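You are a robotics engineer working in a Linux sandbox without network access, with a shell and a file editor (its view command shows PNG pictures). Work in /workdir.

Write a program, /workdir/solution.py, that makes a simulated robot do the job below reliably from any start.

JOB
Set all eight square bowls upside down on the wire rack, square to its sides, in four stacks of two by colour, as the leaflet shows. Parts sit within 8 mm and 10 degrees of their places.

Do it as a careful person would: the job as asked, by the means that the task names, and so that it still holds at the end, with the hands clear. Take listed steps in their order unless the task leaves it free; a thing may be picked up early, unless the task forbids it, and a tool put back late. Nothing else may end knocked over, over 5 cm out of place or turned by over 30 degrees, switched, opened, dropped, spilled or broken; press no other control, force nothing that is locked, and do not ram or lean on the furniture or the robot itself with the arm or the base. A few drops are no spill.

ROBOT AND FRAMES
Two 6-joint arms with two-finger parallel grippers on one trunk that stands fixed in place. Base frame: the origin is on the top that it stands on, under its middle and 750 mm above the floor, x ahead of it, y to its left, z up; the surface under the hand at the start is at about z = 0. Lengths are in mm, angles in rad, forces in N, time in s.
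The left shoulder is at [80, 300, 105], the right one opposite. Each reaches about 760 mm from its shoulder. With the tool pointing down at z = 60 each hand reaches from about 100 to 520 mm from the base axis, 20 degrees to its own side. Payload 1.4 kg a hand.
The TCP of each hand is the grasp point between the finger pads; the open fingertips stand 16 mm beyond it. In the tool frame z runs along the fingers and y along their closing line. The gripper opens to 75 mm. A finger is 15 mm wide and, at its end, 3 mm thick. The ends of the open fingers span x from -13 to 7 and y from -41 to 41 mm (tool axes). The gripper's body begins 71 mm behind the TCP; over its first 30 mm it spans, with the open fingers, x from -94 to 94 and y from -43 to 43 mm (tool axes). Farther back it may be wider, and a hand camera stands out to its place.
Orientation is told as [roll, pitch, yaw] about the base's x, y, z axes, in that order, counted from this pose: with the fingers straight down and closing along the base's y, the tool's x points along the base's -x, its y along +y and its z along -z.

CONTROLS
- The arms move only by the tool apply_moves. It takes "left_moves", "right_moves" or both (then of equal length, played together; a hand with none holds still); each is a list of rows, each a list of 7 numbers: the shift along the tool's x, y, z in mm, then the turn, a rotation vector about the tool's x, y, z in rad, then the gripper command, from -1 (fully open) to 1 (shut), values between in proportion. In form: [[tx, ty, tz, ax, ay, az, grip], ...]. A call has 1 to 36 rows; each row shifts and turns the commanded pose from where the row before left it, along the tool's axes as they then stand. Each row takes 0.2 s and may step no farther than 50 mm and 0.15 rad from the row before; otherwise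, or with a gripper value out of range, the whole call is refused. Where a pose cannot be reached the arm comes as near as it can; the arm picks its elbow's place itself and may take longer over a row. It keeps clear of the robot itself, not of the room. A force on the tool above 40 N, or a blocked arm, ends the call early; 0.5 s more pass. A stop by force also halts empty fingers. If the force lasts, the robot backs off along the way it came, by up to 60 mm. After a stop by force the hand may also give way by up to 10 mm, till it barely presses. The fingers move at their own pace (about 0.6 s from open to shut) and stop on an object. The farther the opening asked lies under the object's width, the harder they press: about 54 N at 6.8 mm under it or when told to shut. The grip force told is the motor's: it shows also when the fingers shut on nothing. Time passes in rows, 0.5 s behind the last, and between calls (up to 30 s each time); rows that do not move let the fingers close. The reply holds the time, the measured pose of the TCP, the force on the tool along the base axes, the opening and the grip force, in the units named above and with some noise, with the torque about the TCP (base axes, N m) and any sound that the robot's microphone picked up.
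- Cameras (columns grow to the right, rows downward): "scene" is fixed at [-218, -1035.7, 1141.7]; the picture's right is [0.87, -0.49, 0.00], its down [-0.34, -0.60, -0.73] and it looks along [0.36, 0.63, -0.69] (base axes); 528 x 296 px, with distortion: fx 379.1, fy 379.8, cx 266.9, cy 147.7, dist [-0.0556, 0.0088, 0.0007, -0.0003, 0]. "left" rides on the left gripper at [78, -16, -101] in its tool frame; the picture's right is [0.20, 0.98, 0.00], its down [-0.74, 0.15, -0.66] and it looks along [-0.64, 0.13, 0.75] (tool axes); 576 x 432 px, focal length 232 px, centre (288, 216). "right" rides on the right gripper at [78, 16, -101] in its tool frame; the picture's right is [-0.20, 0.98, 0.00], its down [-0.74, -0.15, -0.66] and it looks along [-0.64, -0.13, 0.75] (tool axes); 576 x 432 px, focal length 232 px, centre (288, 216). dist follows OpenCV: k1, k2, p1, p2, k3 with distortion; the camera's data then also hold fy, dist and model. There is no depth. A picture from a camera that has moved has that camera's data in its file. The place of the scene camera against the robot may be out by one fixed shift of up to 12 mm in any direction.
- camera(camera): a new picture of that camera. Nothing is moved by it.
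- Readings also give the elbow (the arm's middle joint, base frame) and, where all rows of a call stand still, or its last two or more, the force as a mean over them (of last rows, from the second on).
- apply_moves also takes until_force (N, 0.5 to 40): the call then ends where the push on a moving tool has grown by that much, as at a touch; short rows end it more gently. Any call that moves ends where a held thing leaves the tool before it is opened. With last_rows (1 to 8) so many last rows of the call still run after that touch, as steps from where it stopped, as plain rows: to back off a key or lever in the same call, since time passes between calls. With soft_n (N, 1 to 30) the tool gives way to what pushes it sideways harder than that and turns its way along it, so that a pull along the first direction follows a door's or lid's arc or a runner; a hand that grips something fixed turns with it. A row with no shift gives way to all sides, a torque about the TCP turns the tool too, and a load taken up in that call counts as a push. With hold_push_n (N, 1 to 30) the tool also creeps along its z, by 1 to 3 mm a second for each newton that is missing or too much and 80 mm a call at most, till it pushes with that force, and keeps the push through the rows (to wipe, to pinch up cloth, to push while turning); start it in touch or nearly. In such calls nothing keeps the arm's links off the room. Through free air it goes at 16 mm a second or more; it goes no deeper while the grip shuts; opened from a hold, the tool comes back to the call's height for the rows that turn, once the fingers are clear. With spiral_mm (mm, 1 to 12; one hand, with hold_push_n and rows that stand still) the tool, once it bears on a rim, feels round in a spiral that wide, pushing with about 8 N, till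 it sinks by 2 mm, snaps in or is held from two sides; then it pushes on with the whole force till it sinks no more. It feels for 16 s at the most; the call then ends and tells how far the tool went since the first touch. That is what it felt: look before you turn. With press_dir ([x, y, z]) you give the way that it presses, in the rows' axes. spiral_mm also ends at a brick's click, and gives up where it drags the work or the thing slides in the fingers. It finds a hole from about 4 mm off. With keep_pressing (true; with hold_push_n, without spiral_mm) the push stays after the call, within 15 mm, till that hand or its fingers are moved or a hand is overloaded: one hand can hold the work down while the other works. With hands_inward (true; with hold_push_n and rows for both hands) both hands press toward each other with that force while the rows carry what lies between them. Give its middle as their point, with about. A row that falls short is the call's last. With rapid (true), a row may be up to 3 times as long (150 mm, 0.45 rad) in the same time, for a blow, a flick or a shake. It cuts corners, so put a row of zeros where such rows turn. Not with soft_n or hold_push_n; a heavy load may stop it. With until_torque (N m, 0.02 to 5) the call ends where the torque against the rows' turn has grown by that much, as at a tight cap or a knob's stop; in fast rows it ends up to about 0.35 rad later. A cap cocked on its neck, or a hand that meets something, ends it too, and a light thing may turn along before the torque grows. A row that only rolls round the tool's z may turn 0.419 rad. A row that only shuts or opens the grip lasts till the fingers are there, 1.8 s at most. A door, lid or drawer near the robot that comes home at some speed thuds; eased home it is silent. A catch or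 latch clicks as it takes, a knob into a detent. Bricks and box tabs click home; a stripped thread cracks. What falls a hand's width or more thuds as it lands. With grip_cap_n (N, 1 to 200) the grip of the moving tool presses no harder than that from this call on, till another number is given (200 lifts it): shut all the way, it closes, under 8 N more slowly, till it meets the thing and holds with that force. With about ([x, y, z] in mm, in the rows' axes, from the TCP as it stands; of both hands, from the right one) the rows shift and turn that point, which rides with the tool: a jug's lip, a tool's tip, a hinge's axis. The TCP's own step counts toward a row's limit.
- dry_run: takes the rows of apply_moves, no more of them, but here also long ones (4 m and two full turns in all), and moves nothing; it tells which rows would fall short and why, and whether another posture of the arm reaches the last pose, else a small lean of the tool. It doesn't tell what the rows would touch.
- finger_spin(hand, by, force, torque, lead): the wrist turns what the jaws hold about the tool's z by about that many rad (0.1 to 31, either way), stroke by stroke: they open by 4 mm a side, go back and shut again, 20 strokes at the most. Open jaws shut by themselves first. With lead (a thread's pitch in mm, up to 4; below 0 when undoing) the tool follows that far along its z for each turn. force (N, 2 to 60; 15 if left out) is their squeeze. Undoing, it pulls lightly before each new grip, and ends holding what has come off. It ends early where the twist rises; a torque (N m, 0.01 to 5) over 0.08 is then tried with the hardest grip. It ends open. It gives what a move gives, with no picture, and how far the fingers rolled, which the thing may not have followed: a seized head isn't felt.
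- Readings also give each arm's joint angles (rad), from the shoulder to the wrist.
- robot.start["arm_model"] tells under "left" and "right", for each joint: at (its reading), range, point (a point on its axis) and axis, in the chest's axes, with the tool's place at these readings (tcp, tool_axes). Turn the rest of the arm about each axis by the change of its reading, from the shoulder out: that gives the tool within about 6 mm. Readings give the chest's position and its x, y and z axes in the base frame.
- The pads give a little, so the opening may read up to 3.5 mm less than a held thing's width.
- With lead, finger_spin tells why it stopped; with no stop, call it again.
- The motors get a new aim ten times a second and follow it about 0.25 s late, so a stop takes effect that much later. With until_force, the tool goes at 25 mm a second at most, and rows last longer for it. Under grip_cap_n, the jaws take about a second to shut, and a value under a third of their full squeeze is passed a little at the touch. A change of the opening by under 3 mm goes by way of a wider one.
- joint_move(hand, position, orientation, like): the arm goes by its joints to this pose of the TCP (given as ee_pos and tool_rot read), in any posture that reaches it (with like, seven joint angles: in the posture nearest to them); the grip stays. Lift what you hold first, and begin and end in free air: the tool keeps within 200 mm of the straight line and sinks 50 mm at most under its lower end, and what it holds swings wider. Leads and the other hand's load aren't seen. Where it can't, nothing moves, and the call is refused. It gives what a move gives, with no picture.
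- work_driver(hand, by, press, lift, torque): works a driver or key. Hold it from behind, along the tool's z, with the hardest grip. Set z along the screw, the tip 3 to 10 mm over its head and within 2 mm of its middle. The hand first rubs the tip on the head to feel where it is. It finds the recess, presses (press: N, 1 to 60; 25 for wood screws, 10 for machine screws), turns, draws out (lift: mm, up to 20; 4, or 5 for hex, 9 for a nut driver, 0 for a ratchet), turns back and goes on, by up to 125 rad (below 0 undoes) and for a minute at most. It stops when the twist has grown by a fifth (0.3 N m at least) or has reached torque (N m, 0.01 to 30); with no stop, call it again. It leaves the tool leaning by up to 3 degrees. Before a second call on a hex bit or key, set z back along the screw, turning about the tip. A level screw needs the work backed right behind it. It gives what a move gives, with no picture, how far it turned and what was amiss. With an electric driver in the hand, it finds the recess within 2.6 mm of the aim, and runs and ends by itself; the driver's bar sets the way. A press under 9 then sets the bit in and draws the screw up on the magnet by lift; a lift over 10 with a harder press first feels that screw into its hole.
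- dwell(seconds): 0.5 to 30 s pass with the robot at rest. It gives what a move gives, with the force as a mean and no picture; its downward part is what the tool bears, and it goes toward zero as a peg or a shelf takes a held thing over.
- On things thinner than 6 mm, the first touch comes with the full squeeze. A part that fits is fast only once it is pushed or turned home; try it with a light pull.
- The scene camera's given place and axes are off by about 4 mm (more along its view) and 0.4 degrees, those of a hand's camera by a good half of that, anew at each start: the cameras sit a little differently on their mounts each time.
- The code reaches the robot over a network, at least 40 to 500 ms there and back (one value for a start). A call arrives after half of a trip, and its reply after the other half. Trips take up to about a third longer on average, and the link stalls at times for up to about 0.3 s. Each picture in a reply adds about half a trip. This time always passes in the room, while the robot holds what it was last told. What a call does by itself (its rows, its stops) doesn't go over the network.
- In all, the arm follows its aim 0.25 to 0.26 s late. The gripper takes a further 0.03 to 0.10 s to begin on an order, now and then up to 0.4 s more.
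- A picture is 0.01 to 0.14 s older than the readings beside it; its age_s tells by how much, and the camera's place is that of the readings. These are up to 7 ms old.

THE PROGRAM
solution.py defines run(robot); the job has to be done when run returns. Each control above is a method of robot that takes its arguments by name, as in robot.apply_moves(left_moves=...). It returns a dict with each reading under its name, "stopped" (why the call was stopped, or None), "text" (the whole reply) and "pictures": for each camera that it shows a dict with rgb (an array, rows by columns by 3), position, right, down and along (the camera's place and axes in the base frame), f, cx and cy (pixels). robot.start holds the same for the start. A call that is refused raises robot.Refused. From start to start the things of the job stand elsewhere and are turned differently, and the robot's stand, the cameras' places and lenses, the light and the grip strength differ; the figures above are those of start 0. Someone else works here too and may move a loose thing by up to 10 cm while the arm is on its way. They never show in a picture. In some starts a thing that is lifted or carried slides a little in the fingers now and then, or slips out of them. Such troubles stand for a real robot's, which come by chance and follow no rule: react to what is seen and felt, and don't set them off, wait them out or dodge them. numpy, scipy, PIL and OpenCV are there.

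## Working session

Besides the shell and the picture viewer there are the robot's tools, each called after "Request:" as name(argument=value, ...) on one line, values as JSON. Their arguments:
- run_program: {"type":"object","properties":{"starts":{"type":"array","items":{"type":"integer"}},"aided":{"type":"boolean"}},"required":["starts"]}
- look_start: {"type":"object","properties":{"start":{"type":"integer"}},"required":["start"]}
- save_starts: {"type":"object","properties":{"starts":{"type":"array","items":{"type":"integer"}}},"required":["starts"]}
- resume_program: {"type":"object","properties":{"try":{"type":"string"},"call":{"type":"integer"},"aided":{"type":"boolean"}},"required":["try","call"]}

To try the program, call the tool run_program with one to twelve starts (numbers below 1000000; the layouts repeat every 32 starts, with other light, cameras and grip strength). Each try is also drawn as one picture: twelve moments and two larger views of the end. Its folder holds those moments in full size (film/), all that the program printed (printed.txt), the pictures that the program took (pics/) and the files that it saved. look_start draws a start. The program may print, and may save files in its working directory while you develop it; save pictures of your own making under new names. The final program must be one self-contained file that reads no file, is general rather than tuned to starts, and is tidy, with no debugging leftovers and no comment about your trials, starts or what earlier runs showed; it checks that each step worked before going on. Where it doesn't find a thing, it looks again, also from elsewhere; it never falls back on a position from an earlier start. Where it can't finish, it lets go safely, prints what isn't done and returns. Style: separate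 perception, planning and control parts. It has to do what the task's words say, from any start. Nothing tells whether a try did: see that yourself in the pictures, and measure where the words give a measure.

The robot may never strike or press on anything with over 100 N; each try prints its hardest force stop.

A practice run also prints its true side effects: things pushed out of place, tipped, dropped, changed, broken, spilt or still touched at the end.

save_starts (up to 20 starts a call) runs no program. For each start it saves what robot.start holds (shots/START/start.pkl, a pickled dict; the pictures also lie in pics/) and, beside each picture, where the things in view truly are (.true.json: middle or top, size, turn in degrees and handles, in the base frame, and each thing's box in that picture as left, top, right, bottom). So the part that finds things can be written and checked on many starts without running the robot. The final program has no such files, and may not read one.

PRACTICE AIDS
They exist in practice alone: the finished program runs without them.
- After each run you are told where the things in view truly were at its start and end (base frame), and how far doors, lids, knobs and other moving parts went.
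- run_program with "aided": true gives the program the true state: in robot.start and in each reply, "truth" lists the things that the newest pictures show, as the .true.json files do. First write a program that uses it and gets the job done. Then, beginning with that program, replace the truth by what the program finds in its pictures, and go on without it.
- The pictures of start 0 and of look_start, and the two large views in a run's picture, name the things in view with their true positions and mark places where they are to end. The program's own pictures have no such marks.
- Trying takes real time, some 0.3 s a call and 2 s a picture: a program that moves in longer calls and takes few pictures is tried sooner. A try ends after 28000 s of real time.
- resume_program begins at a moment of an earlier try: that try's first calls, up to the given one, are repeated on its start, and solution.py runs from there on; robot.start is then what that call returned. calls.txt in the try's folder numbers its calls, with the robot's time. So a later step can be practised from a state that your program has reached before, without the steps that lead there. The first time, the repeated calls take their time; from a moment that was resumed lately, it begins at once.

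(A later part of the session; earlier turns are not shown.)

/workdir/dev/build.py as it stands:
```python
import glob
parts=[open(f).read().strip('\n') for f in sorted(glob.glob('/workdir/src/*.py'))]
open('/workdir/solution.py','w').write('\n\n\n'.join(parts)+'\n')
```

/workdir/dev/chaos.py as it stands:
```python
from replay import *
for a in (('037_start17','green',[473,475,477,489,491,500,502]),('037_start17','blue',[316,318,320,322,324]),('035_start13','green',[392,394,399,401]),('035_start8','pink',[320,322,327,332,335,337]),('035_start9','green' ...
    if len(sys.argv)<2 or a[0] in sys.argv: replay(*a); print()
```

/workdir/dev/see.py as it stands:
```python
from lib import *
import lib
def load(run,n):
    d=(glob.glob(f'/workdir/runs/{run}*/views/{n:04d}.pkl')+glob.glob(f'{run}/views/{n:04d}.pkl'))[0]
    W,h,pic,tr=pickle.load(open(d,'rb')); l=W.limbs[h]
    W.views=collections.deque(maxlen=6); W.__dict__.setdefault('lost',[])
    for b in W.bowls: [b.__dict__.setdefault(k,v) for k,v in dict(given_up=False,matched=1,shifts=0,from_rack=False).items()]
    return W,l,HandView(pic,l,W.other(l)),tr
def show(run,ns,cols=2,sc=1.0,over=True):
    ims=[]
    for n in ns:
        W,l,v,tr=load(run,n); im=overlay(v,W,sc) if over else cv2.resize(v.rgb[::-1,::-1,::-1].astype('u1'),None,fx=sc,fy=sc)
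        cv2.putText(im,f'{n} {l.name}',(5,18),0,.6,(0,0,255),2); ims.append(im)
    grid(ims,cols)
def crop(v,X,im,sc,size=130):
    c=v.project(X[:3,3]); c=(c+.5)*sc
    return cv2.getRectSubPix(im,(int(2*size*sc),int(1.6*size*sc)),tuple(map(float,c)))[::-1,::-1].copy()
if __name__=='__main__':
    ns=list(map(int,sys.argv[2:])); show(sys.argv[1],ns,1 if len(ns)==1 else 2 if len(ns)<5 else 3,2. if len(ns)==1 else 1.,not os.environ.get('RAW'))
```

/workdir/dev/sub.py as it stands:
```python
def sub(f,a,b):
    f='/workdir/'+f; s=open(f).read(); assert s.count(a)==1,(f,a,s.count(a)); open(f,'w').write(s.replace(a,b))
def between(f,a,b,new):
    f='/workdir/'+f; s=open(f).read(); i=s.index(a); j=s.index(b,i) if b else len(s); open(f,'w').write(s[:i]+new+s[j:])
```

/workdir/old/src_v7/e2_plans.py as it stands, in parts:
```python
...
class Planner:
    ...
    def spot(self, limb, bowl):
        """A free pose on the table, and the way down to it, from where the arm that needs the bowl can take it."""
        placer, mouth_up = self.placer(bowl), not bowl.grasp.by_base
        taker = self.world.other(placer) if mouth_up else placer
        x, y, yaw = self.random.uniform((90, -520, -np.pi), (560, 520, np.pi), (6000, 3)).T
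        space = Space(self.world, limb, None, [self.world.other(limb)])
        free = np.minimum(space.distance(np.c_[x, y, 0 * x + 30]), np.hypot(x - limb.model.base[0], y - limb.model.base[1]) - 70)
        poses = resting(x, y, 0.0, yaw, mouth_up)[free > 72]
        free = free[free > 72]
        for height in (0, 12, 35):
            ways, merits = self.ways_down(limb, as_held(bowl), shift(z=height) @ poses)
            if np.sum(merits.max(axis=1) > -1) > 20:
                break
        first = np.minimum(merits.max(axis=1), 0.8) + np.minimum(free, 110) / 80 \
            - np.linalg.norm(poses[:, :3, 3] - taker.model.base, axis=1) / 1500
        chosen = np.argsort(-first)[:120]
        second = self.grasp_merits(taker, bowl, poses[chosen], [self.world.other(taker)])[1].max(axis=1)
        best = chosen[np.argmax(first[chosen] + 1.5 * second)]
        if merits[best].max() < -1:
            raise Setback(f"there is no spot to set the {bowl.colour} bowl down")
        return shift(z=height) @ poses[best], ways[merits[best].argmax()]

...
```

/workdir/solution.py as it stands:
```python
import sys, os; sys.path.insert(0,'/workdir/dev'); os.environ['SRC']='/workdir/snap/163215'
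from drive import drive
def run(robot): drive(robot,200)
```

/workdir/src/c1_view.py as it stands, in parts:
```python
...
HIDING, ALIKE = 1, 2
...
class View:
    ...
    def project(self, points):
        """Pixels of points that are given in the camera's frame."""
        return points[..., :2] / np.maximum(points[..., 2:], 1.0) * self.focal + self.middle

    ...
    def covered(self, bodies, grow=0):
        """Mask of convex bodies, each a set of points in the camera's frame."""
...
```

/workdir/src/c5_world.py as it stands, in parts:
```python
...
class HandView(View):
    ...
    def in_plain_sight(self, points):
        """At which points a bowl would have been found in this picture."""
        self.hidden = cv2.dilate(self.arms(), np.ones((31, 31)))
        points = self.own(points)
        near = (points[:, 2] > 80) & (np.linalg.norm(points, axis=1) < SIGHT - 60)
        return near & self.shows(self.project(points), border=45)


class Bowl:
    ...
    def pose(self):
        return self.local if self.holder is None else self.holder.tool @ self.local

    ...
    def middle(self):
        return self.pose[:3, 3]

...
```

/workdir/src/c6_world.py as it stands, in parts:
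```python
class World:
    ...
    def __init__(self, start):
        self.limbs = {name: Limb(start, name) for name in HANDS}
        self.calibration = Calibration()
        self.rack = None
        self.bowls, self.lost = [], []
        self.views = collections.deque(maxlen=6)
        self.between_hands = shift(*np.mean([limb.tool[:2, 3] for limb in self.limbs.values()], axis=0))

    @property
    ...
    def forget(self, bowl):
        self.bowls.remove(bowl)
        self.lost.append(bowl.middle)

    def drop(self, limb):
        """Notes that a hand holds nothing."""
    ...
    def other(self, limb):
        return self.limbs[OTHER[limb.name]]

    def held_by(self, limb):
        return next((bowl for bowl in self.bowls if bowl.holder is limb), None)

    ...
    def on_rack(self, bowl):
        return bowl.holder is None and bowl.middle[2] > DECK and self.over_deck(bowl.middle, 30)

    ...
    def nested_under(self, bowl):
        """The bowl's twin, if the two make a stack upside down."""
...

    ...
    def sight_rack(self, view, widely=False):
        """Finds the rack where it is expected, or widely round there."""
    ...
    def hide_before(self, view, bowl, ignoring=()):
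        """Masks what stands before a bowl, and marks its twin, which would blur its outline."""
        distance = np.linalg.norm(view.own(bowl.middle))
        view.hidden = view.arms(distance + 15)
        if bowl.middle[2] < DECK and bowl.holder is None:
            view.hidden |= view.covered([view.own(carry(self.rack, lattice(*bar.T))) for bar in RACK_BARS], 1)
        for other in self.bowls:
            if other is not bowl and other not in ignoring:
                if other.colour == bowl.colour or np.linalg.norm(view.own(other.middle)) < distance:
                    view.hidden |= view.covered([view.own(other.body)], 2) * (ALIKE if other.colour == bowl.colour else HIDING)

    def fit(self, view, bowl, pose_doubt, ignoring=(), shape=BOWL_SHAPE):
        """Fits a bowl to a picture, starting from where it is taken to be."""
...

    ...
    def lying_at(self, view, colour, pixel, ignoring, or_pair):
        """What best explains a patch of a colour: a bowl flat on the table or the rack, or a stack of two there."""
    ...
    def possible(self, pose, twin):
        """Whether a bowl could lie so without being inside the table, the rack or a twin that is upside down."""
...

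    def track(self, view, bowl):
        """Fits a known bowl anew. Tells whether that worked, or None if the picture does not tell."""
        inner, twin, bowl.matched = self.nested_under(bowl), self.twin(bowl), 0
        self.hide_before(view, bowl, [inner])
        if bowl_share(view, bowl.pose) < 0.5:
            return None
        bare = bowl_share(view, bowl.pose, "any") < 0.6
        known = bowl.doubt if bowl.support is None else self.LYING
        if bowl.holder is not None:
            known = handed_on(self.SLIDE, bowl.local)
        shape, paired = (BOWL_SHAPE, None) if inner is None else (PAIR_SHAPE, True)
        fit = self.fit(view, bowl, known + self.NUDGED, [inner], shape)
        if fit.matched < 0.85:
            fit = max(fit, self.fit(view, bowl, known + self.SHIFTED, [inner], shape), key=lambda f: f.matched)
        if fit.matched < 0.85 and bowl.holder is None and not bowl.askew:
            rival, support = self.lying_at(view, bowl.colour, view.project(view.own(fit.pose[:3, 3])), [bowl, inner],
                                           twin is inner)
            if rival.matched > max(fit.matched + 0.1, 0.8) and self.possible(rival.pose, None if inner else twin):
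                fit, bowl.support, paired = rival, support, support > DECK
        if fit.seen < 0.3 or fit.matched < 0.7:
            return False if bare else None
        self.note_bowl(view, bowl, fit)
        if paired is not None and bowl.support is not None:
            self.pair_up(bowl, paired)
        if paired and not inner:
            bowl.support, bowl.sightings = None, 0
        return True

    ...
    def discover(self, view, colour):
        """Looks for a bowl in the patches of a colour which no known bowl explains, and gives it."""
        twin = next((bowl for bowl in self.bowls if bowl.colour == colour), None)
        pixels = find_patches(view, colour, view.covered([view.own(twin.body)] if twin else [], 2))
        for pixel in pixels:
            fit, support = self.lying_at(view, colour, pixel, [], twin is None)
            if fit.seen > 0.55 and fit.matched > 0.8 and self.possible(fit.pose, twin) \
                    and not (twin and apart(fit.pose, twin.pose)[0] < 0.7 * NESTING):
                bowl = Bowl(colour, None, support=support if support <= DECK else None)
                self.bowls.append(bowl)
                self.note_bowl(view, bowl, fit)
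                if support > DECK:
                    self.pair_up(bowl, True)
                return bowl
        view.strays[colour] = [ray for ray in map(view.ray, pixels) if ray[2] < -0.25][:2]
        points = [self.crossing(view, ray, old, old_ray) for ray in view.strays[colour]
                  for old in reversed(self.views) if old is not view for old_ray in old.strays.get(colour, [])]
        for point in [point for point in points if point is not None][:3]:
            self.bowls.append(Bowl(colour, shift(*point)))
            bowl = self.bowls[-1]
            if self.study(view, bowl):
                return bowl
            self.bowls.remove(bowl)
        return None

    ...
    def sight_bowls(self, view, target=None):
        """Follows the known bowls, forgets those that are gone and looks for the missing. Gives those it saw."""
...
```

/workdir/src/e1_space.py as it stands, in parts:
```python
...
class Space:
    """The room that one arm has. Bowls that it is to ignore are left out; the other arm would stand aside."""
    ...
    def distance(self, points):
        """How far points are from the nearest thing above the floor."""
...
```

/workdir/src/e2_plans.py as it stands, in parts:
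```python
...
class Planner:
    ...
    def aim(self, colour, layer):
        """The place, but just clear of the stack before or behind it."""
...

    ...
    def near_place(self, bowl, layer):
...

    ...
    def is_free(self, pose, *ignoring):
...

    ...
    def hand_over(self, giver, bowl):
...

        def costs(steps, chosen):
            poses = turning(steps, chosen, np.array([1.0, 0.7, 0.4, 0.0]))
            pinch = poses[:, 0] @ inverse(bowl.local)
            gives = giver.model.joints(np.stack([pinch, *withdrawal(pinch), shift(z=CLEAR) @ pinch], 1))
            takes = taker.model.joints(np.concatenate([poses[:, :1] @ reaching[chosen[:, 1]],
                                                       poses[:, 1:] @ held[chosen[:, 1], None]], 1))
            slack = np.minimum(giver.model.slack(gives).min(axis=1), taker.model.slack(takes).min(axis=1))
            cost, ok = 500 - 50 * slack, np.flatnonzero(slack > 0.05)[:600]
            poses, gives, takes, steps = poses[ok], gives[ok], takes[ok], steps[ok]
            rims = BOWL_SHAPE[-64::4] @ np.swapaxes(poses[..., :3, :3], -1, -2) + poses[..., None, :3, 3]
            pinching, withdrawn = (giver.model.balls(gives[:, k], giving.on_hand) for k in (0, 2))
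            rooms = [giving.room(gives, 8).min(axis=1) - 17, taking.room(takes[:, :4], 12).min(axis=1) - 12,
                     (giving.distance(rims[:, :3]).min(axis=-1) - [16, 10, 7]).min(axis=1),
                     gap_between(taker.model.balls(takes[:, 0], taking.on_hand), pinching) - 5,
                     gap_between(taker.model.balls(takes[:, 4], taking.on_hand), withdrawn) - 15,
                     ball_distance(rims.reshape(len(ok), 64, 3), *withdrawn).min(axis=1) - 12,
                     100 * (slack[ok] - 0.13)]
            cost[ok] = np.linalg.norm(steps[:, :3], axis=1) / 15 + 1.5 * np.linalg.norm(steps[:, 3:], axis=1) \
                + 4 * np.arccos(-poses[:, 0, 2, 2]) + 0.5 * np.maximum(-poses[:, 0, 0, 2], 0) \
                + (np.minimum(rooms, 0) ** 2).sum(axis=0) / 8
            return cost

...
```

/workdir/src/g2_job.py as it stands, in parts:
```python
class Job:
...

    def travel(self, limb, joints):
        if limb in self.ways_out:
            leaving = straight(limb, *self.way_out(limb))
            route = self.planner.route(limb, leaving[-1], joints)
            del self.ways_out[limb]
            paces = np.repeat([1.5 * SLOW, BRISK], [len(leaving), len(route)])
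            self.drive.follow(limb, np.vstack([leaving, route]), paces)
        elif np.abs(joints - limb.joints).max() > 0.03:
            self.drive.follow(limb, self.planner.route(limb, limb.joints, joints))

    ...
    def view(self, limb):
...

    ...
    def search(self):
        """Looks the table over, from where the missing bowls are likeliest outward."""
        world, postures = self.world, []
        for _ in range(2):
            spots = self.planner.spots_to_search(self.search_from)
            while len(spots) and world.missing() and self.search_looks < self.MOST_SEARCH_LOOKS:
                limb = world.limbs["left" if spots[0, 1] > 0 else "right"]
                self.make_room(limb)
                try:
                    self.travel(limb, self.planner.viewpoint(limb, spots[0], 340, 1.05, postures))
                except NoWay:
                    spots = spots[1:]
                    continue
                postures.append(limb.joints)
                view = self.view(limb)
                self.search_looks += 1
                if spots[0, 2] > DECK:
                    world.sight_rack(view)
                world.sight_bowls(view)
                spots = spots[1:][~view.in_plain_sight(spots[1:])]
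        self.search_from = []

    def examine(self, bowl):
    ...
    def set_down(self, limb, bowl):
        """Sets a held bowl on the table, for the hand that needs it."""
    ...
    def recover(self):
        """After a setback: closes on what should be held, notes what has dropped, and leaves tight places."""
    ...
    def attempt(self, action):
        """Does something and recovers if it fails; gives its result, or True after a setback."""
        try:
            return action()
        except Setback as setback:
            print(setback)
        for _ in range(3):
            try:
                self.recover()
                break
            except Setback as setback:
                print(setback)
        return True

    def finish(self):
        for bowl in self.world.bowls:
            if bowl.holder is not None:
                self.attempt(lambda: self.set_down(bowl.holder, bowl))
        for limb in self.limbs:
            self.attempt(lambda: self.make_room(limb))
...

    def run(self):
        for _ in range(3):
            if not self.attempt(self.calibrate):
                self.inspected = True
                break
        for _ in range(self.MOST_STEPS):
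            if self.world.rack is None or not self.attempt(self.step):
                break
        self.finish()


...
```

```bash
cd /workdir/dev; grep -E "green|pink" ../runs/039_start22/trace.txt | awk '$1<172' | grep -E "new|std|None$" | cut -c1-150 | head -40; echo; for s in 20 21 23 24 25 26 27 28 29 30 31; do grep -E "(new|std) " ../runs/039_start$s/trace.txt | grep -E "std.*True|None$" | awk -v s=$s '{ if (match($0,/est \[ *[-0-9.]+ +[-0-9.]+ +[-0-9.]+/)) { t=substr($0,RSTART,RLENGTH); n=split(t,a," "); if (a[n]<140) print s,$0 } }' | cut -c1-150; done
```

```text
  6   10.1   new left pink m 0.99 s 1.00 est [-91.4 442.4  20.7] tilt 0 err [-0.4  1.4 -1.3] ttilt 0 0.0
  8   23.2   std left green True 0 m 0.81 s 0.35 est [ 65.1 262.4  40.1] tilt 159 err [-11.9   8.4  18.1] ttilt 0
  8   23.2   new left green m 0.81 s 0.35 est [ 65.1 262.4  40.1] tilt 159 err [-11.9   8.4  18.1] ttilt 0 None
 10   31.6   new left green m 0.99 s 1.00 est [-164.  -250.4   23.6] tilt 0 err [-1.   0.6  1.6] ttilt 0 0.0
 15   44.1   std right pink True 1 m 0.83 s 0.68 est [  31.3 -266.5   26.8] tilt 6 err [-3.7  2.5  4.8] ttilt 0
 15   44.1   new right pink m 0.83 s 0.68 est [  31.3 -266.5   26.8] tilt 6 err [-3.7  2.5  4.8] ttilt 0 None
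 19   54.7   trk right pink True m 0.98 s 0.91 n1 est [  32.8 -265.    26.3] tilt 5 err [-2.2  4.   4.3] ttilt 0 None
 19   54.7   std right pink True 2 m 0.94 s 0.78 est [  32.4 -264.8   26.6] tilt 6 err [-2.6  4.2  4.6] ttilt 0
 24   73.2   trk left green None m 0.62 s 1.00 n2 est [ 66.4 256.3  40.1] tilt 159 err [-10.6   2.3  18.1] ttilt 0 None
 27   80.2   trk right pink True m 0.88 s 0.91 n1 est [  34.6 -270.7   24.6] tilt 5 err [-0.4 -1.7  2.6] ttilt 0 None
 27   80.2   std right pink True 2 m 0.96 s 0.93 est [  42.  -271.4   14.7] tilt 9 err [ 7.  -2.4 -7.3] ttilt 0
 76  156.0   trk right pink True m 0.84 s 1.00 n8 est [  40.9 -270.2   13.7] tilt 9 err [ 5.9 -1.2 -8.3] ttilt 0 None
107  204.2   trk left green True m 0.85 s 0.65 n2 est [ 74.2 261.   46.2] tilt 160 err [-2.8  7.  24.2] ttilt 0 None
121  228.9   trk left green None m 0.31 s 0.72 n2 est [ 74.2 261.   46.2] tilt 160 err [-2.8  7.  24.2] ttilt 0 None
121  228.9   trk left pink True m 0.90 s 0.57 n1 est [  40.3 -275.4   17.6] tilt 7 err [ 5.3 -6.4 -4.4] ttilt 0 None
125  234.7   trk left green None m 0.27 s 0.72 n2 est [ 74.2 261.   46.2] tilt 160 err [-2.8  7.  24.2] ttilt 0 None
125  234.7   trk left pink True m 0.94 s 0.43 n1 est [  43.8 -273.9   19.3] tilt 6 err [ 8.8 -4.9 -2.7] ttilt 0 None
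148  280.2   trk left pink True m 0.77 s 0.43 n14 est [  36.3 -256.6   30. ] tilt 5 err [ 1.3 12.4  8. ] ttilt 0 None
170  311.8   trk left pink True m 0.97 s 1.00 n1 est [ 47.8  63.9 172.9] tilt 178 err [-2.2  0.9  0.9] ttilt 179 None

21  15   39.5   std right green True 0 m 0.97 s 0.54 est [-102.  -286.4   22.4] tilt 2 err [ 2.  -1.4  0.4] ttilt 0
21  15   39.5   new right green m 0.97 s 0.54 est [-102.  -286.4   22.4] tilt 2 err [ 2.  -1.4  0.4] ttilt 0 None
21  33   88.6   std right green True 2 m 1.00 s 0.86 est [-105.5 -287.3   19.1] tilt 1 err [-1.5 -2.3 -2.9] ttilt 0
23  12   36.9   std left pink True 1 m 0.87 s 0.84 est [   8.3 -261.    25.9] tilt 4 err [-1.7  5.   3.9] ttilt 0
23  12   36.9   new left pink m 0.87 s 0.84 est [   8.3 -261.    25.9] tilt 4 err [-1.7  5.   3.9] ttilt 0 None
24  15   47.3   std right pink True 1 m 0.79 s 0.64 est [  21.8 -254.8   34.5] tilt 41 err [-2.2 -2.8 12.5] ttilt 0
24  15   47.3   new right pink m 0.79 s 0.64 est [  21.8 -254.8   34.5] tilt 41 err [-2.2 -2.8 12.5] ttilt 0 None
24  19   62.1   std right green True 0 m 0.84 s 0.69 est [ 63.2 255.4  36.6] tilt 13 err [-10.8 -10.6  14.6] ttilt 0
24  19   62.1   new right green m 0.84 s 0.69 est [ 63.2 255.4  36.6] tilt 13 err [-10.8 -10.6  14.6] ttilt 0 None
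24  27   93.4   std right pink True 3 m 0.80 s 0.64 est [  28.9 -252.2   16.7] tilt 7 err [ 4.9 -0.2 -5.3] ttilt 0
24  30  104.7   std left green True 2 m 1.00 s 0.93 est [ 65.7 273.7  19.9] tilt 2 err [-8.3  7.7 -2.1] ttilt 0
24  33  111.7   std right pink True 3 m 0.94 s 0.81 est [  26.5 -253.8   21.1] tilt 5 err [ 2.5 -1.8 -0.9] ttilt 0
25  15   42.3   std right green True 0 m 0.84 s 0.49 est [132.3 261.9  36. ] tilt 165 err [ 4.3  1.9 14. ] ttilt 0
25  15   42.3   new right green m 0.84 s 0.49 est [132.3 261.9  36. ] tilt 165 err [ 4.3  1.9 14. ] ttilt 0 None
25  30   84.8   std left green True 2 m 1.00 s 0.82 est [125.4 264.2  19.8] tilt 1 err [-2.6  4.2 -2.2] ttilt 0
27  12   31.7   std left pink True 0 m 0.99 s 0.80 est [  63.4 -252.7   23. ] tilt 4 err [-0.6  2.3  1. ] ttilt 0
27  12   31.7   new left pink m 0.99 s 0.80 est [  63.4 -252.7   23. ] tilt 4 err [-0.6  2.3  1. ] ttilt 0 None
27  15   40.9   std right green True 0 m 0.94 s 0.65 est [ 31.7 239.4  22.3] tilt 2 err [-2.3  1.4  0.3] ttilt 0
27  15   40.9   new right green m 0.94 s 0.65 est [ 31.7 239.4  22.3] tilt 2 err [-2.3  1.4  0.3] ttilt 0 None
27  17   46.5   std right pink True 2 m 0.90 s 0.77 est [  66.9 -256.2   20. ] tilt 3 err [ 2.9 -1.2 -2. ] ttilt 0
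27  32   94.5   std left green True 2 m 1.00 s 1.00 est [ 29.4 243.8  25.1] tilt 3 err [-4.6  5.8  3.1] ttilt 0
30  17   58.6   std right pink True 2 m 0.83 s 0.74 est [  36.3 -251.6   24.4] tilt 1 err [12.3  2.4  2.4] ttilt 0
30  17   58.6   new right pink m 0.83 s 0.74 est [  36.3 -251.6   24.4] tilt 1 err [12.3  2.4  2.4] ttilt 0 None
30  19   65.5   std right pink True 1 m 0.81 s 0.67 est [  38.9 -262.6    8.2] tilt 16 err [ 14.9  -8.6 -13.8] ttilt 0
30  23   80.7   std right pink True 2 m 0.99 s 0.62 est [  26.8 -254.2   15.1] tilt 4 err [ 2.8 -0.2 -6.9] ttilt 0
30  29  103.5   std right pink True 3 m 0.98 s 0.73 est [  27.  -254.    15.3] tilt 3 err [ 3.  -0.  -6.7] ttilt 0
30  35  121.0   std right pink True 3 m 0.98 s 0.81 est [  26.2 -254.5   17. ] tilt 2 err [ 2.2 -0.5 -5. ] ttilt 0
30  37  125.7   std right pink True 4 m 0.96 s 0.79 est [  24.6 -254.9   19.9] tilt 0 err [ 0.6 -0.9 -2.1] ttilt 0
31  21   72.3   std right green True 0 m 0.99 s 0.62 est [ 33.3 287.6  24.2] tilt 2 err [-1.7 -1.4  2.2] ttilt 0
31  21   72.3   new right green m 0.99 s 0.62 est [ 33.3 287.6  24.2] tilt 2 err [-1.7 -1.4  2.2] ttilt 0 None
```

```bash
cd /workdir/dev; python - <<'E'
import sub
sub.sub('src/c6_world.py','''        self.views = collections.deque(maxlen=6)
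''','''        self.views = collections.deque(maxlen=6)
        self.expects_tumbles = False
''')
sub.sub('src/c6_world.py','''        self.lost.append(bowl.middle)
''','''        self.lost.append(bowl.middle)
        self.expects_tumbles = True
''')
sub.sub('src/c6_world.py','''        if fit.matched < 0.85 and bowl.holder is None and not bowl.askew:
            rival, support = self.lying_at(view, bowl.colour, view.project(view.own(fit.pose[:3, 3])), [bowl, inner],
                                           twin is inner)
            if rival.matched > max(fit.matched + 0.1, 0.8) and self.possible(rival.pose, None if inner else twin):
                fit, bowl.support, paired = rival, support, support > DECK
        if fit.seen < 0.3 or fit.matched < 0.7:
            return False if bare else None
''','''        likely_flat = bowl.holder is None and bowl.support is None and not self.on_rack(bowl)
        if likely_flat or fit.matched < 0.85 and bowl.holder is None and not bowl.askew:
            pixel = view.project(view.own(fit.pose[:3, 3]))
            rival, support = self.lying_at(view, bowl.colour, pixel, [bowl, inner], twin is inner)
            if rival.matched > max(fit.matched + (-0.05 if likely_flat else 0.1), 0.8) \\
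                    and self.possible(rival.pose, None if inner else twin):
                fit, bowl.support, paired = rival, support, support > DECK
        if fit.seen < 0.3 or fit.matched < 0.7:
            return False if bare or likely_flat and fit.seen > 0.7 and fit.matched < 0.4 else None
''')
sub.sub('src/c6_world.py','''        view.strays[colour] = [ray for ray in map(view.ray, pixels) if ray[2] < -0.25][:2]
''','''        view.strays[colour] = [ray for ray in map(view.ray, pixels) if ray[2] < -0.25 and self.expects_tumbles][:2]
''')
sub.sub('src/g2_job.py','''                spots = spots[1:][~view.in_plain_sight(spots[1:])]
''','''                spots = spots[1:][~view.in_plain_sight(spots[1:])]
            world.expects_tumbles = True
''')
sub.sub('dev/see.py',"W.__dict__.setdefault('lost',[])","W.__dict__.setdefault('lost',[]); W.__dict__.setdefault('expects_tumbles',True)")
E
cat > /tmp/t.py <<'E'
import sys,re; sys.path.insert(0,'/workdir/dev')
from see import *
for run,ns in (('039_start22',(19,24,27,76,107,121,172,177,179)),('039_start24',(27,30)),('039_start30',(19,23,29))):
  for n in ns:
    W,l,v,tr=load(run,n); W.sight_rack(v)
    bs=[b for b in W.bowls if b.support is None and not W.on_rack(b) and not b.holder]
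    seen=W.sight_bowls(v)
    print(run,n,[(b.colour,b in W.bowls,b in seen,b.support,round(b.matched,2),b.middle.round().tolist(),round(b.pose[2,2],2)) for b in bs+[b for b in seen if b.sightings==0]])
E
python /tmp/t.py; (python chaos.py > /tmp/c.txt 2>&1 &) ; timeout 500 python insp.py | tail -12; cat /tmp/c.txt | tail -30
```

```text
039_start22 19 [('green', True, False, None, 0, [467.0, 215.0, 40.0], np.float64(-0.93)), ('pink', True, True, 0.0, np.float64(0.99), [430.0, -309.0, 21.0], np.float64(1.0))]
039_start22 24 [('green', True, True, 0.0, np.float64(1.0), [482.0, 215.0, 22.0], np.float64(1.0)), ('pink', True, False, None, 0, [427.0, -306.0, 27.0], np.float64(1.0)), ('blue', True, True, 0.0, np.float64(1.0), [528.0, 362.0, 25.0], np.float64(1.0))]
039_start22 27 [('green', True, False, None, 0, [467.0, 215.0, 40.0], np.float64(-0.93)), ('pink', True, True, 0.0, np.float64(0.91), [428.0, -311.0, 21.0], np.float64(1.0)), ('blue', True, True, 0.0, np.float64(0.85), [296.0, -497.0, 22.0], np.float64(1.0)), ('yellow', True, True, 0.0, np.float64(1.0), [440.0, -518.0, 21.0], np.float64(1.0))]
039_start22 76 [('green', True, False, None, 0, [467.0, 215.0, 40.0], np.float64(-0.93)), ('pink', True, True, 0.0, np.float64(0.85), [430.0, -309.0, 21.0], np.float64(1.0)), ('blue', True, True, 149.4, np.float64(0.95), [430.0, -22.0, 171.0], np.float64(-1.0))]
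039_start22 107 [('green', True, True, 0.0, np.float64(1.0), [474.0, 215.0, 21.0], np.float64(1.0)), ('pink', True, False, None, 0, [435.0, -311.0, 14.0], np.float64(0.99))]
039_start22 121 [('green', True, True, 0.0, np.float64(0.96), [487.0, 226.0, 28.0], np.float64(1.0)), ('pink', True, True, 0.0, np.float64(1.0), [425.0, -303.0, 20.0], np.float64(1.0))]
039_start22 172 [('green', True, True, None, np.float64(0.84), [468.0, 192.0, 52.0], np.float64(-0.94)), ('pink', True, False, None, 0, [431.0, -297.0, 30.0], np.float64(1.0))]
039_start22 177 [('green', True, True, 0.0, np.float64(0.86), [481.0, 215.0, 23.0], np.float64(1.0)), ('pink', True, False, None, 0, [431.0, -297.0, 30.0], np.float64(1.0))]
039_start22 179 [('green', True, True, 0.0, np.float64(0.89), [480.0, 216.0, 24.0], np.float64(1.0)), ('pink', True, False, None, 0, [431.0, -297.0, 30.0], np.float64(1.0))]
039_start24 27 [('pink', True, True, 0.0, np.float64(0.99), [409.0, -290.0, 21.0], np.float64(1.0)), ('green', True, False, None, np.float64(1.0), [450.0, 238.0, 23.0], np.float64(0.99))]
039_start24 30 [('pink', True, False, None, np.float64(0.8), [415.0, -289.0, 17.0], np.float64(0.99)), ('green', True, True, 0.0, np.float64(1.0), [452.0, 236.0, 18.0], np.float64(1.0))]
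039_start30 19 [('pink', True, True, None, np.float64(1.0), [406.0, -301.0, 19.0], np.float64(1.0))]
039_start30 23 [('pink', True, True, 0.0, np.float64(0.98), [403.0, -303.0, 20.0], np.float64(1.0))]
039_start30 29 [('pink', True, True, 0.0, np.float64(0.99), [402.0, -303.0, 20.0], np.float64(1.0)), ('yellow', True, True, 0.0, np.float64(1.0), [431.0, -467.0, 22.0], np.float64(1.0))]
0 inspections; err mean nan 0s
numpy/_core/fromnumeric.py:3860: RuntimeWarning: Mean of empty slice.
  return _methods._mean(a, axis=axis, dtype=dtype,
numpy/_core/_methods.py:144: RuntimeWarning: invalid value encountered in scalar divide
  ret = ret.dtype.type(ret / rcount)
```

```bash
cd /workdir/dev; tail -8 insp.py; tail -12 chaos.py; sleep 20; cat /tmp/c.txt | tail
```

```text
        tot+=1; true=[k for k in known if k[0][2]>DECK]; got=[x for x in W.bowls if W.on_rack(x)]; s=''
        for x in got:
            p=inverse(W.rack)@x.pose
            if not true: continue
            c,tt=min(true,key=lambda k:np.linalg.norm(k[0]-p[:3,3])); e=np.linalg.norm(p[:3,3]-c); t=np.degrees(np.arccos(np.clip(p[2,2],-1,1))); errs.append(e)
            if e>4.2 or abs(t-tt)>5: s+=f' {x.colour} {p[:3,3].round().astype(int)} err {e:.1f} tilt {t:.0f}/{tt} {x.support}'
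        if s or len(true)!=len(got): print(run,ns,len(got),len(true),s,flush=True)
print(tot,'inspections; err mean',np.mean(errs).round(2),f'{time.time()-t0:.0f}s')
from replay import *
for a in (('037_start17','green',[473,475,477,489,491,500,502]),('037_start17','blue',[316,318,320,322,324]),('035_start13','green',[392,394,399,401]),('035_start8','pink',[320,322,327,332,335,337]),('035_start9','green',[436,439,443,446]),('037_start15','pink',[418,420,422,424]),('037_start17','green',[609,611,614,616,619]),('037_start16','blue',[329,331,333,335])):
    if len(sys.argv)<2 or a[0] in sys.argv: replay(*a); print()
```

```bash
cd /workdir/dev; head -12 insp.py | cut -c1-200; (timeout 550 python insp.py 039_start22 039_start30 > /tmp/i.txt 2>&1 &); sleep 120; cat /tmp/c.txt | cut -c1-190 | tail -60; cat /tmp/i.txt
```

```text
"""regression over all inspections of some runs"""
from replay import *
import re
tot=0; errs=[]; t0=time.time()
for d in sys.argv[1:]:
  for path in sorted(glob.glob(f'/workdir/runs/{d}*/trace.txt')):
    run=path.split('/')[-2]; marks=[(int(l.split()[0]),l.split()[3]) for l in open(path) if ' == ' in l]
    for (a,k),(b,_) in zip(marks,marks[1:]+[(9999,0)]):
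        ns=between_(run,a+1,b)
        if k!='inspect' or not ns: continue
        state=None; known=[]
        for n in ns:
037 473 r 1 0.6s  |  [-49 -59 173] err 2.7 tilt 180/180 flat
037 475 l 1 3.5s  | *[-69 -56 193] err 1.6 tilt 158/154  |  [-46 -58 171] err 1.1 tilt 179/180 flat
037 477 r 1 4.5s  | *[-68 -58 192] err 2.7 tilt 157/154  |  [-46 -59 170] err 1.7 tilt 179/180 flat
037 489 l 1 6.3s  | *[-69 -58 192] err 4.6 tilt 156/154  |  [-46 -58 170] err 2.3 tilt 179/180 flat
037 491 r 1 5.7s  | *[-69 -58 191] err 5.0 tilt 153/154  |  [-46 -57 170] err 1.9 tilt 179/180 flat
037 500 l 1 4.9s  | *[-68 -59 191] err 5.0 tilt 158/156  |  [-45 -57 170] err 1.8 tilt 179/180 flat
037 502 r 1 4.9s  | *[-65 -61 194] err 6.6 tilt 157/156  |  [-45 -57 170] err 1.8 tilt 179/180 flat

037 316 r 1 0.5s  |  [ 47 -61 171] err 2.0 tilt 180/180 flat
037 318 l 1 3.8s  | *[ 38 -52 191] err 6.9 tilt 155/165 
037 320 r 1 4.3s  | *[ 45 -52 191] err 0.7 tilt 164/165  |  [ 49 -60 171] err 0.2 tilt 180/180 flat
037 322 l 1 8.8s  | *[ 46 -53 190] err 1.5 tilt 165/165  |  [ 50 -60 170] err 1.7 tilt 180/180 flat
037 324 r 1 7.2s  | *[ 46 -52 191] err 1.2 tilt 166/165  |  [ 50 -60 170] err 1.3 tilt 179/180 flat

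035 392 r 1 2.0s  |  [-49 -57 171] err 1.0 tilt 180/180 flat
035 394 l 1 5.2s  | *[-64 -15 190] err 1.4 tilt 145/149  |  [-49 -56 171] err 0.5 tilt 179/180 flat
035 399 l 1 5.9s  | *[-64 -15 191] err 0.4 tilt 147/149  |  [-49 -56 171] err 0.3 tilt 179/180 flat
035 401 l 1 6.3s  | *[-64 -15 192] err 0.9 tilt 147/149  |  [-49 -56 170] err 0.8 tilt 179/180 flat

035 320 l 1 0.4s  | *[ 41  67 187] err 8.0 tilt 175/171  |  [ 50  63 169] err 6.1 tilt 179/180 flat
035 322 r 1 3.3s  | *[ 49  68 184] err 4.6 tilt 172/171  |  [ 50  63 169] err 6.1 tilt 179/180 flat
035 327 l 1 0.4s  | *[ 45  65 185] err 3.2 tilt 173/171  |  [ 50  63 169] err 6.1 tilt 179/180 flat
035 332 l 1 0.3s  | *[ 45  64 184] err 3.7 tilt 173/171  |  [ 50  63 169] err 6.1 tilt 179/180 flat
035 335 l 1 0.4s  | *[ 48  66 185] err 1.8 tilt 175/171 flat |  [ 50  63 169] err 6.1 tilt 179/180 flat
035 337 r 1 6.1s  | *[ 49  65 185] err 1.6 tilt 172/171  |  [ 42  64 172] err 2.1 tilt 180/180 flat

035 436 r 1 0.7s  |  [-46 -56 172] err 2.0 tilt 180/180  |  [-46 -56 182] err 2.0 tilt 180/180 flat
035 439 l 1 3.6s  |  [-46 -56 172] err 2.0 tilt 180/180  |  [-46 -56 182] err 2.0 tilt 180/180 flat
035 443 l 1 0.7s  |  [-46 -56 172] err 2.0 tilt 180/180  |  [-46 -56 182] err 2.0 tilt 180/180 flat
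035 446 l 1 0.3s  |  [-46 -56 172] err 2.0 tilt 180/180  |  [-46 -56 182] err 2.0 tilt 180/180 flat

037 418 l 0 0.8s  |  [ 50  63 170] err 1.6 tilt 179/180 flat
037 420 r 1 0.7s  |  [ 50  63 170] err 1.6 tilt 179/180 flat
037 422 l 1 3.5s  | *[ 43  24 213] err 1.0 tilt 15/14  |  [ 46  67 171] err 4.6 tilt 179/180 flat
037 424 r 1 4.8s  | *[ 43  24 213] err 0.8 tilt 15/14  |  [ 50  66 169] err 3.0 tilt 179/180 flat

037 609 l 1 1.2s 
037 611 r 1 5.4s 
037 614 r 1 7.5s  | *[-66 -81 191] err 3.1 tilt 156/156  |  [-49 -85 171] err 1.0 tilt 179/180 flat
037 616 r 1 4.7s  | *[-66 -81 191] err 3.1 tilt 156/156  |  [-49 -85 171] err 1.2 tilt 179/180 flat
037 619 l 1 0.5s  | *[-66 -76 190] err 3.8 tilt 157/156  |  [-49 -85 171] err 1.2 tilt 179/180 flat

037 329 r 1 0.7s  | *[ 48 -74 172] err 2.3 tilt 180/180 flat | *[ 15   7 171] err 1.7 tilt 1/0 flat
037 331 l 1 0.5s  | *[ 50 -73 172] err 1.6 tilt 180/180 flat | *[ 14   8 171] err 1.2 tilt 1/0 flat
037 333 r 1 0.4s  | *[ 50 -73 169] err 1.7 tilt 179/180 flat | *[ 13   8 173] err 1.6 tilt 1/0 flat
037 335 l 1 0.4s  | *[ 50 -72 172] err 1.9 tilt 180/180 flat | *[ 14   8 173] err 1.8 tilt 1/0 flat

039_start22 [535, 537] 8 8  yellow [-52  65 185] err 4.4 tilt 179/179 159.4
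19 inspections; err mean 1.38 35s
```

```bash
cd /workdir; python dev/build.py; awk 'length>120{print FILENAME":"FNR": "length": "$0}' src/*.py; python -m pyflakes solution.py 2>&1 | head; python - <<'E'
import ast,re
src=open('/workdir/solution.py').read(); t=ast.parse(src)
names=[n.name for n in ast.walk(t) if isinstance(n,(ast.FunctionDef,ast.ClassDef))]+[x.id for n in ast.walk(t) if isinstance(n,ast.Assign) for tg in n.targets for x in ast.walk(tg) if isinstance(x,ast.Name) and x.id.isupper()]
attrs={x.attr for x in ast.walk(t) if isinstance(x,ast.Attribute) and isinstance(x.ctx,ast.Store)}
loads={x.attr for x in ast.walk(t) if isinstance(x,ast.Attribute) and isinstance(x.ctx,ast.Load)}
print('unused',[n for n in set(names) if len(re.findall(r'\b'+n+r'\b',src))<2], attrs-loads)
print('nodoc',[n.name for n in ast.walk(t) if isinstance(n,ast.FunctionDef) and not ast.get_docstring(n) and n.end_lineno-n.lineno>6])
E
```

```text
src/c1_view.py:64: 123:             self._likeness = dict(zip(COLOURS, np.clip(raw - 2 * (raw.max(axis=0) - raw), -0.2, 0.9)), any=raw.max(axis=0))
src/c4_rack.py:63: 121:         scores = table.ravel()[cells + rows].sum(axis=1) - 0.3 * (((steps - pull) @ information) * (steps - pull)).sum(1)
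src/c6_world.py:138: 127:                     view.hidden |= view.covered([view.own(other.body)], 2) * (ALIKE if other.colour == bowl.colour else HIDING)
src/e1_space.py:89: 121:         return np.where(shares.min(axis=0) > 0, 0.8 * np.minimum(shares.min(axis=0), 1) + 0.15 * shares.mean(axis=0), -9)
src/e2_plans.py:144: 125:         return bowl.shifts < 3 and self.near_place(bowl, bool(twin)) and self.is_free(self.aim(bowl.colour, 0), bowl, twin) \
src/e2_plans.py:294: 126:         free = np.minimum(Space(self.world, limb, None, [self.world.other(limb)]).distance(np.c_[x, y, 0 * x + 30]), own_base)
python3.13: No module named pyflakes
unused [] set()
nodoc ['__init__', '__init__', '__init__', '__init__', '__init__', '__init__', 'travel', 'finish', 'run', 'costs']
```

```bash
cd /workdir/dev; python - <<'E'
import sub
sub.sub('src/c1_view.py','''            self._likeness = dict(zip(COLOURS, np.clip(raw - 2 * (raw.max(axis=0) - raw), -0.2, 0.9)), any=raw.max(axis=0))
''','''            best = raw.max(axis=0)
            self._likeness = dict(zip(COLOURS, np.clip(raw - 2 * (best - raw), -0.2, 0.9)), any=best)
''')
sub.sub('src/c4_rack.py','''        scores = table.ravel()[cells + rows].sum(axis=1) - 0.3 * (((steps - pull) @ information) * (steps - pull)).sum(1)
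''','''        unlikely = (((steps - pull) @ information) * (steps - pull)).sum(axis=1)
        scores = table.ravel()[cells + rows].sum(axis=1) - 0.3 * unlikely
''')
sub.sub('src/c6_world.py','''                if other.colour == bowl.colour or np.linalg.norm(view.own(other.middle)) < distance:
                    view.hidden |= view.covered([view.own(other.body)], 2) * (ALIKE if other.colour == bowl.colour else HIDING)
''','''                mark = ALIKE if other.colour == bowl.colour else HIDING
                if mark == ALIKE or np.linalg.norm(view.own(other.middle)) < distance:
                    view.hidden |= mark * view.covered([view.own(other.body)], 2)
''')
sub.sub('src/e1_space.py','''        return np.where(shares.min(axis=0) > 0, 0.8 * np.minimum(shares.min(axis=0), 1) + 0.15 * shares.mean(axis=0), -9)
''','''        least = shares.min(axis=0)
        return np.where(least > 0, 0.8 * np.minimum(least, 1) + 0.15 * shares.mean(axis=0), -9)
''')
sub.sub('src/e2_plans.py','''        return bowl.shifts < 3 and self.near_place(bowl, bool(twin)) and self.is_free(self.aim(bowl.colour, 0), bowl, twin) \\
            and (twin is None or twin is self.world.nested_under(bowl))
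''','''        return bowl.shifts < 3 and self.near_place(bowl, bool(twin)) \\
            and self.is_free(self.aim(bowl.colour, 0), bowl, twin) \\
            and (twin is None or twin is self.world.nested_under(bowl))
''')
sub.sub('src/e2_plans.py','''        free = np.minimum(Space(self.world, limb, None, [self.world.other(limb)]).distance(np.c_[x, y, 0 * x + 30]), own_base)
''','''        space = Space(self.world, limb, None, [self.world.other(limb)])
        free = np.minimum(space.distance(np.c_[x, y, 0 * x + 30]), own_base)
''')
sub.sub('src/e2_plans.py','''        def costs(steps, chosen):
''','''        def costs(steps, chosen):
            """How high and tilted each choice is, and how much room it lacks."""
''')
sub.sub('src/g2_job.py','''    def travel(self, limb, joints):
''','''    def travel(self, limb, joints):
        """Takes an arm to a posture, first out of any tight place that it is in."""
''')
sub.sub('src/g2_job.py','''        """Does something and recovers if it fails; gives its result, or True after a setback."""
        try:
            return action()
        except Setback as setback:
            print(setback)
        for _ in range(3):
            try:
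                self.recover()
                break
            except Setback as setback:
                print(setback)
        return True

    def finish(self):
        for bowl in self.world.bowls:
            if bowl.holder is not None:
                self.attempt(lambda: self.set_down(bowl.holder, bowl))
''','''        """Does something and gives its result. After a setback, or a sum with no solution, recovers and gives True."""
        try:
            return action()
        except (Setback, ValueError) as setback:
            print(setback)
        for _ in range(3):
            try:
                self.recover()
                break
            except (Setback, ValueError) as setback:
                print(setback)
        return True

    def finish(self):
        """Sets down what is still held, folds both arms away and tells what is not done."""
        for limb in 3 * self.limbs:
            if bowl := self.world.held_by(limb):
                self.attempt(lambda: self.set_down(limb, bowl))
''')
sub.sub('src/g2_job.py','''    def run(self):
        for _ in range(3):''','''    def run(self):
        """Calibrates on the rack, then takes step after step until none is left."""
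        for _ in range(3):''')
E
cd ..; python dev/build.py; awk 'length>120{print FILENAME":"FNR": "length": "$0}' src/*.py; wc solution.py; grep -nE "#" solution.py | grep -v "# ---"; cd dev; (TR=0 STEPS=60 timeout 560 python mock.py 29 > /tmp/m0.txt 2>&1 &); TR=1 STEPS=60 timeout 560 python mock.py 13 > /tmp/m3.txt 2>&1; sleep 15; tail /tmp/m0.txt /tmp/m3.txt; grep -c set_down /tmp/mock29/trace.txt
```

```text
  2215  13277 113419 solution.py
25:# Geometry: a pose is a 4x4 matrix, a doubt the covariance of a small step of it
95:# The things of the job
98:# The shades of each colour as chroma; blue turns teal in the light that a green bowl throws on it.
103:# Height over the foot, half width and squareness of the outer wall.
109:# The rack's frame lies on the table under its middle, with y along the wires.
121:# The leaflet: where the stacks stand on the rack, and the order of colours and layers.
166:# The robot's shape and kinematics
173:# Along the tool's z: a finger's far and near edge in x, and its thickness.
301:# Perception
304:# Marks in a picture's mask: what hides a thing, and what has the same colour as it.
1181:# Planning
1228:        # The leaflet stands behind the things of the job, so the arms keep to the near side of them.
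1672:# Control
==> /tmp/m0.txt <==
366 all eight bowls are in their places
== 29 [1.9 0.1] robot 554s calls 260 pics 106 cpu 94 least 3.7 []

==> /tmp/m3.txt <==
184 the blue bowl has slipped from the right hand
184 stopped (right hand): the held thing left
254 the pink bowl has slipped from the left hand
254 stopped (left hand): the held thing left
272 the pink bowl has slipped from the left hand
272 stopped (left hand): the held thing left
309 the pink bowl has slipped from the right hand
309 stopped (right hand): the held thing left
438 all eight bowls are in their places
== 13 [2.3 0.1] robot 641s calls 311 pics 127 cpu 109 least 7.2 ['slide', 'slide', 'drop', 'slide', 'drop', 'drop', 'slide', 'drop']
4
```

```bash
cd /workdir; cp -r src old/src_v8; cp solution.py old/solution_v8.py; python -c "import ast;ast.parse(open('solution.py').read())"; grep -nE "open\(|import " solution.py
```

```text
6:import collections
7:import copy
8:import itertools
10:import cv2
11:import numpy as np
12:from scipy import ndimage
13:from scipy.spatial.transform import Rotation
```

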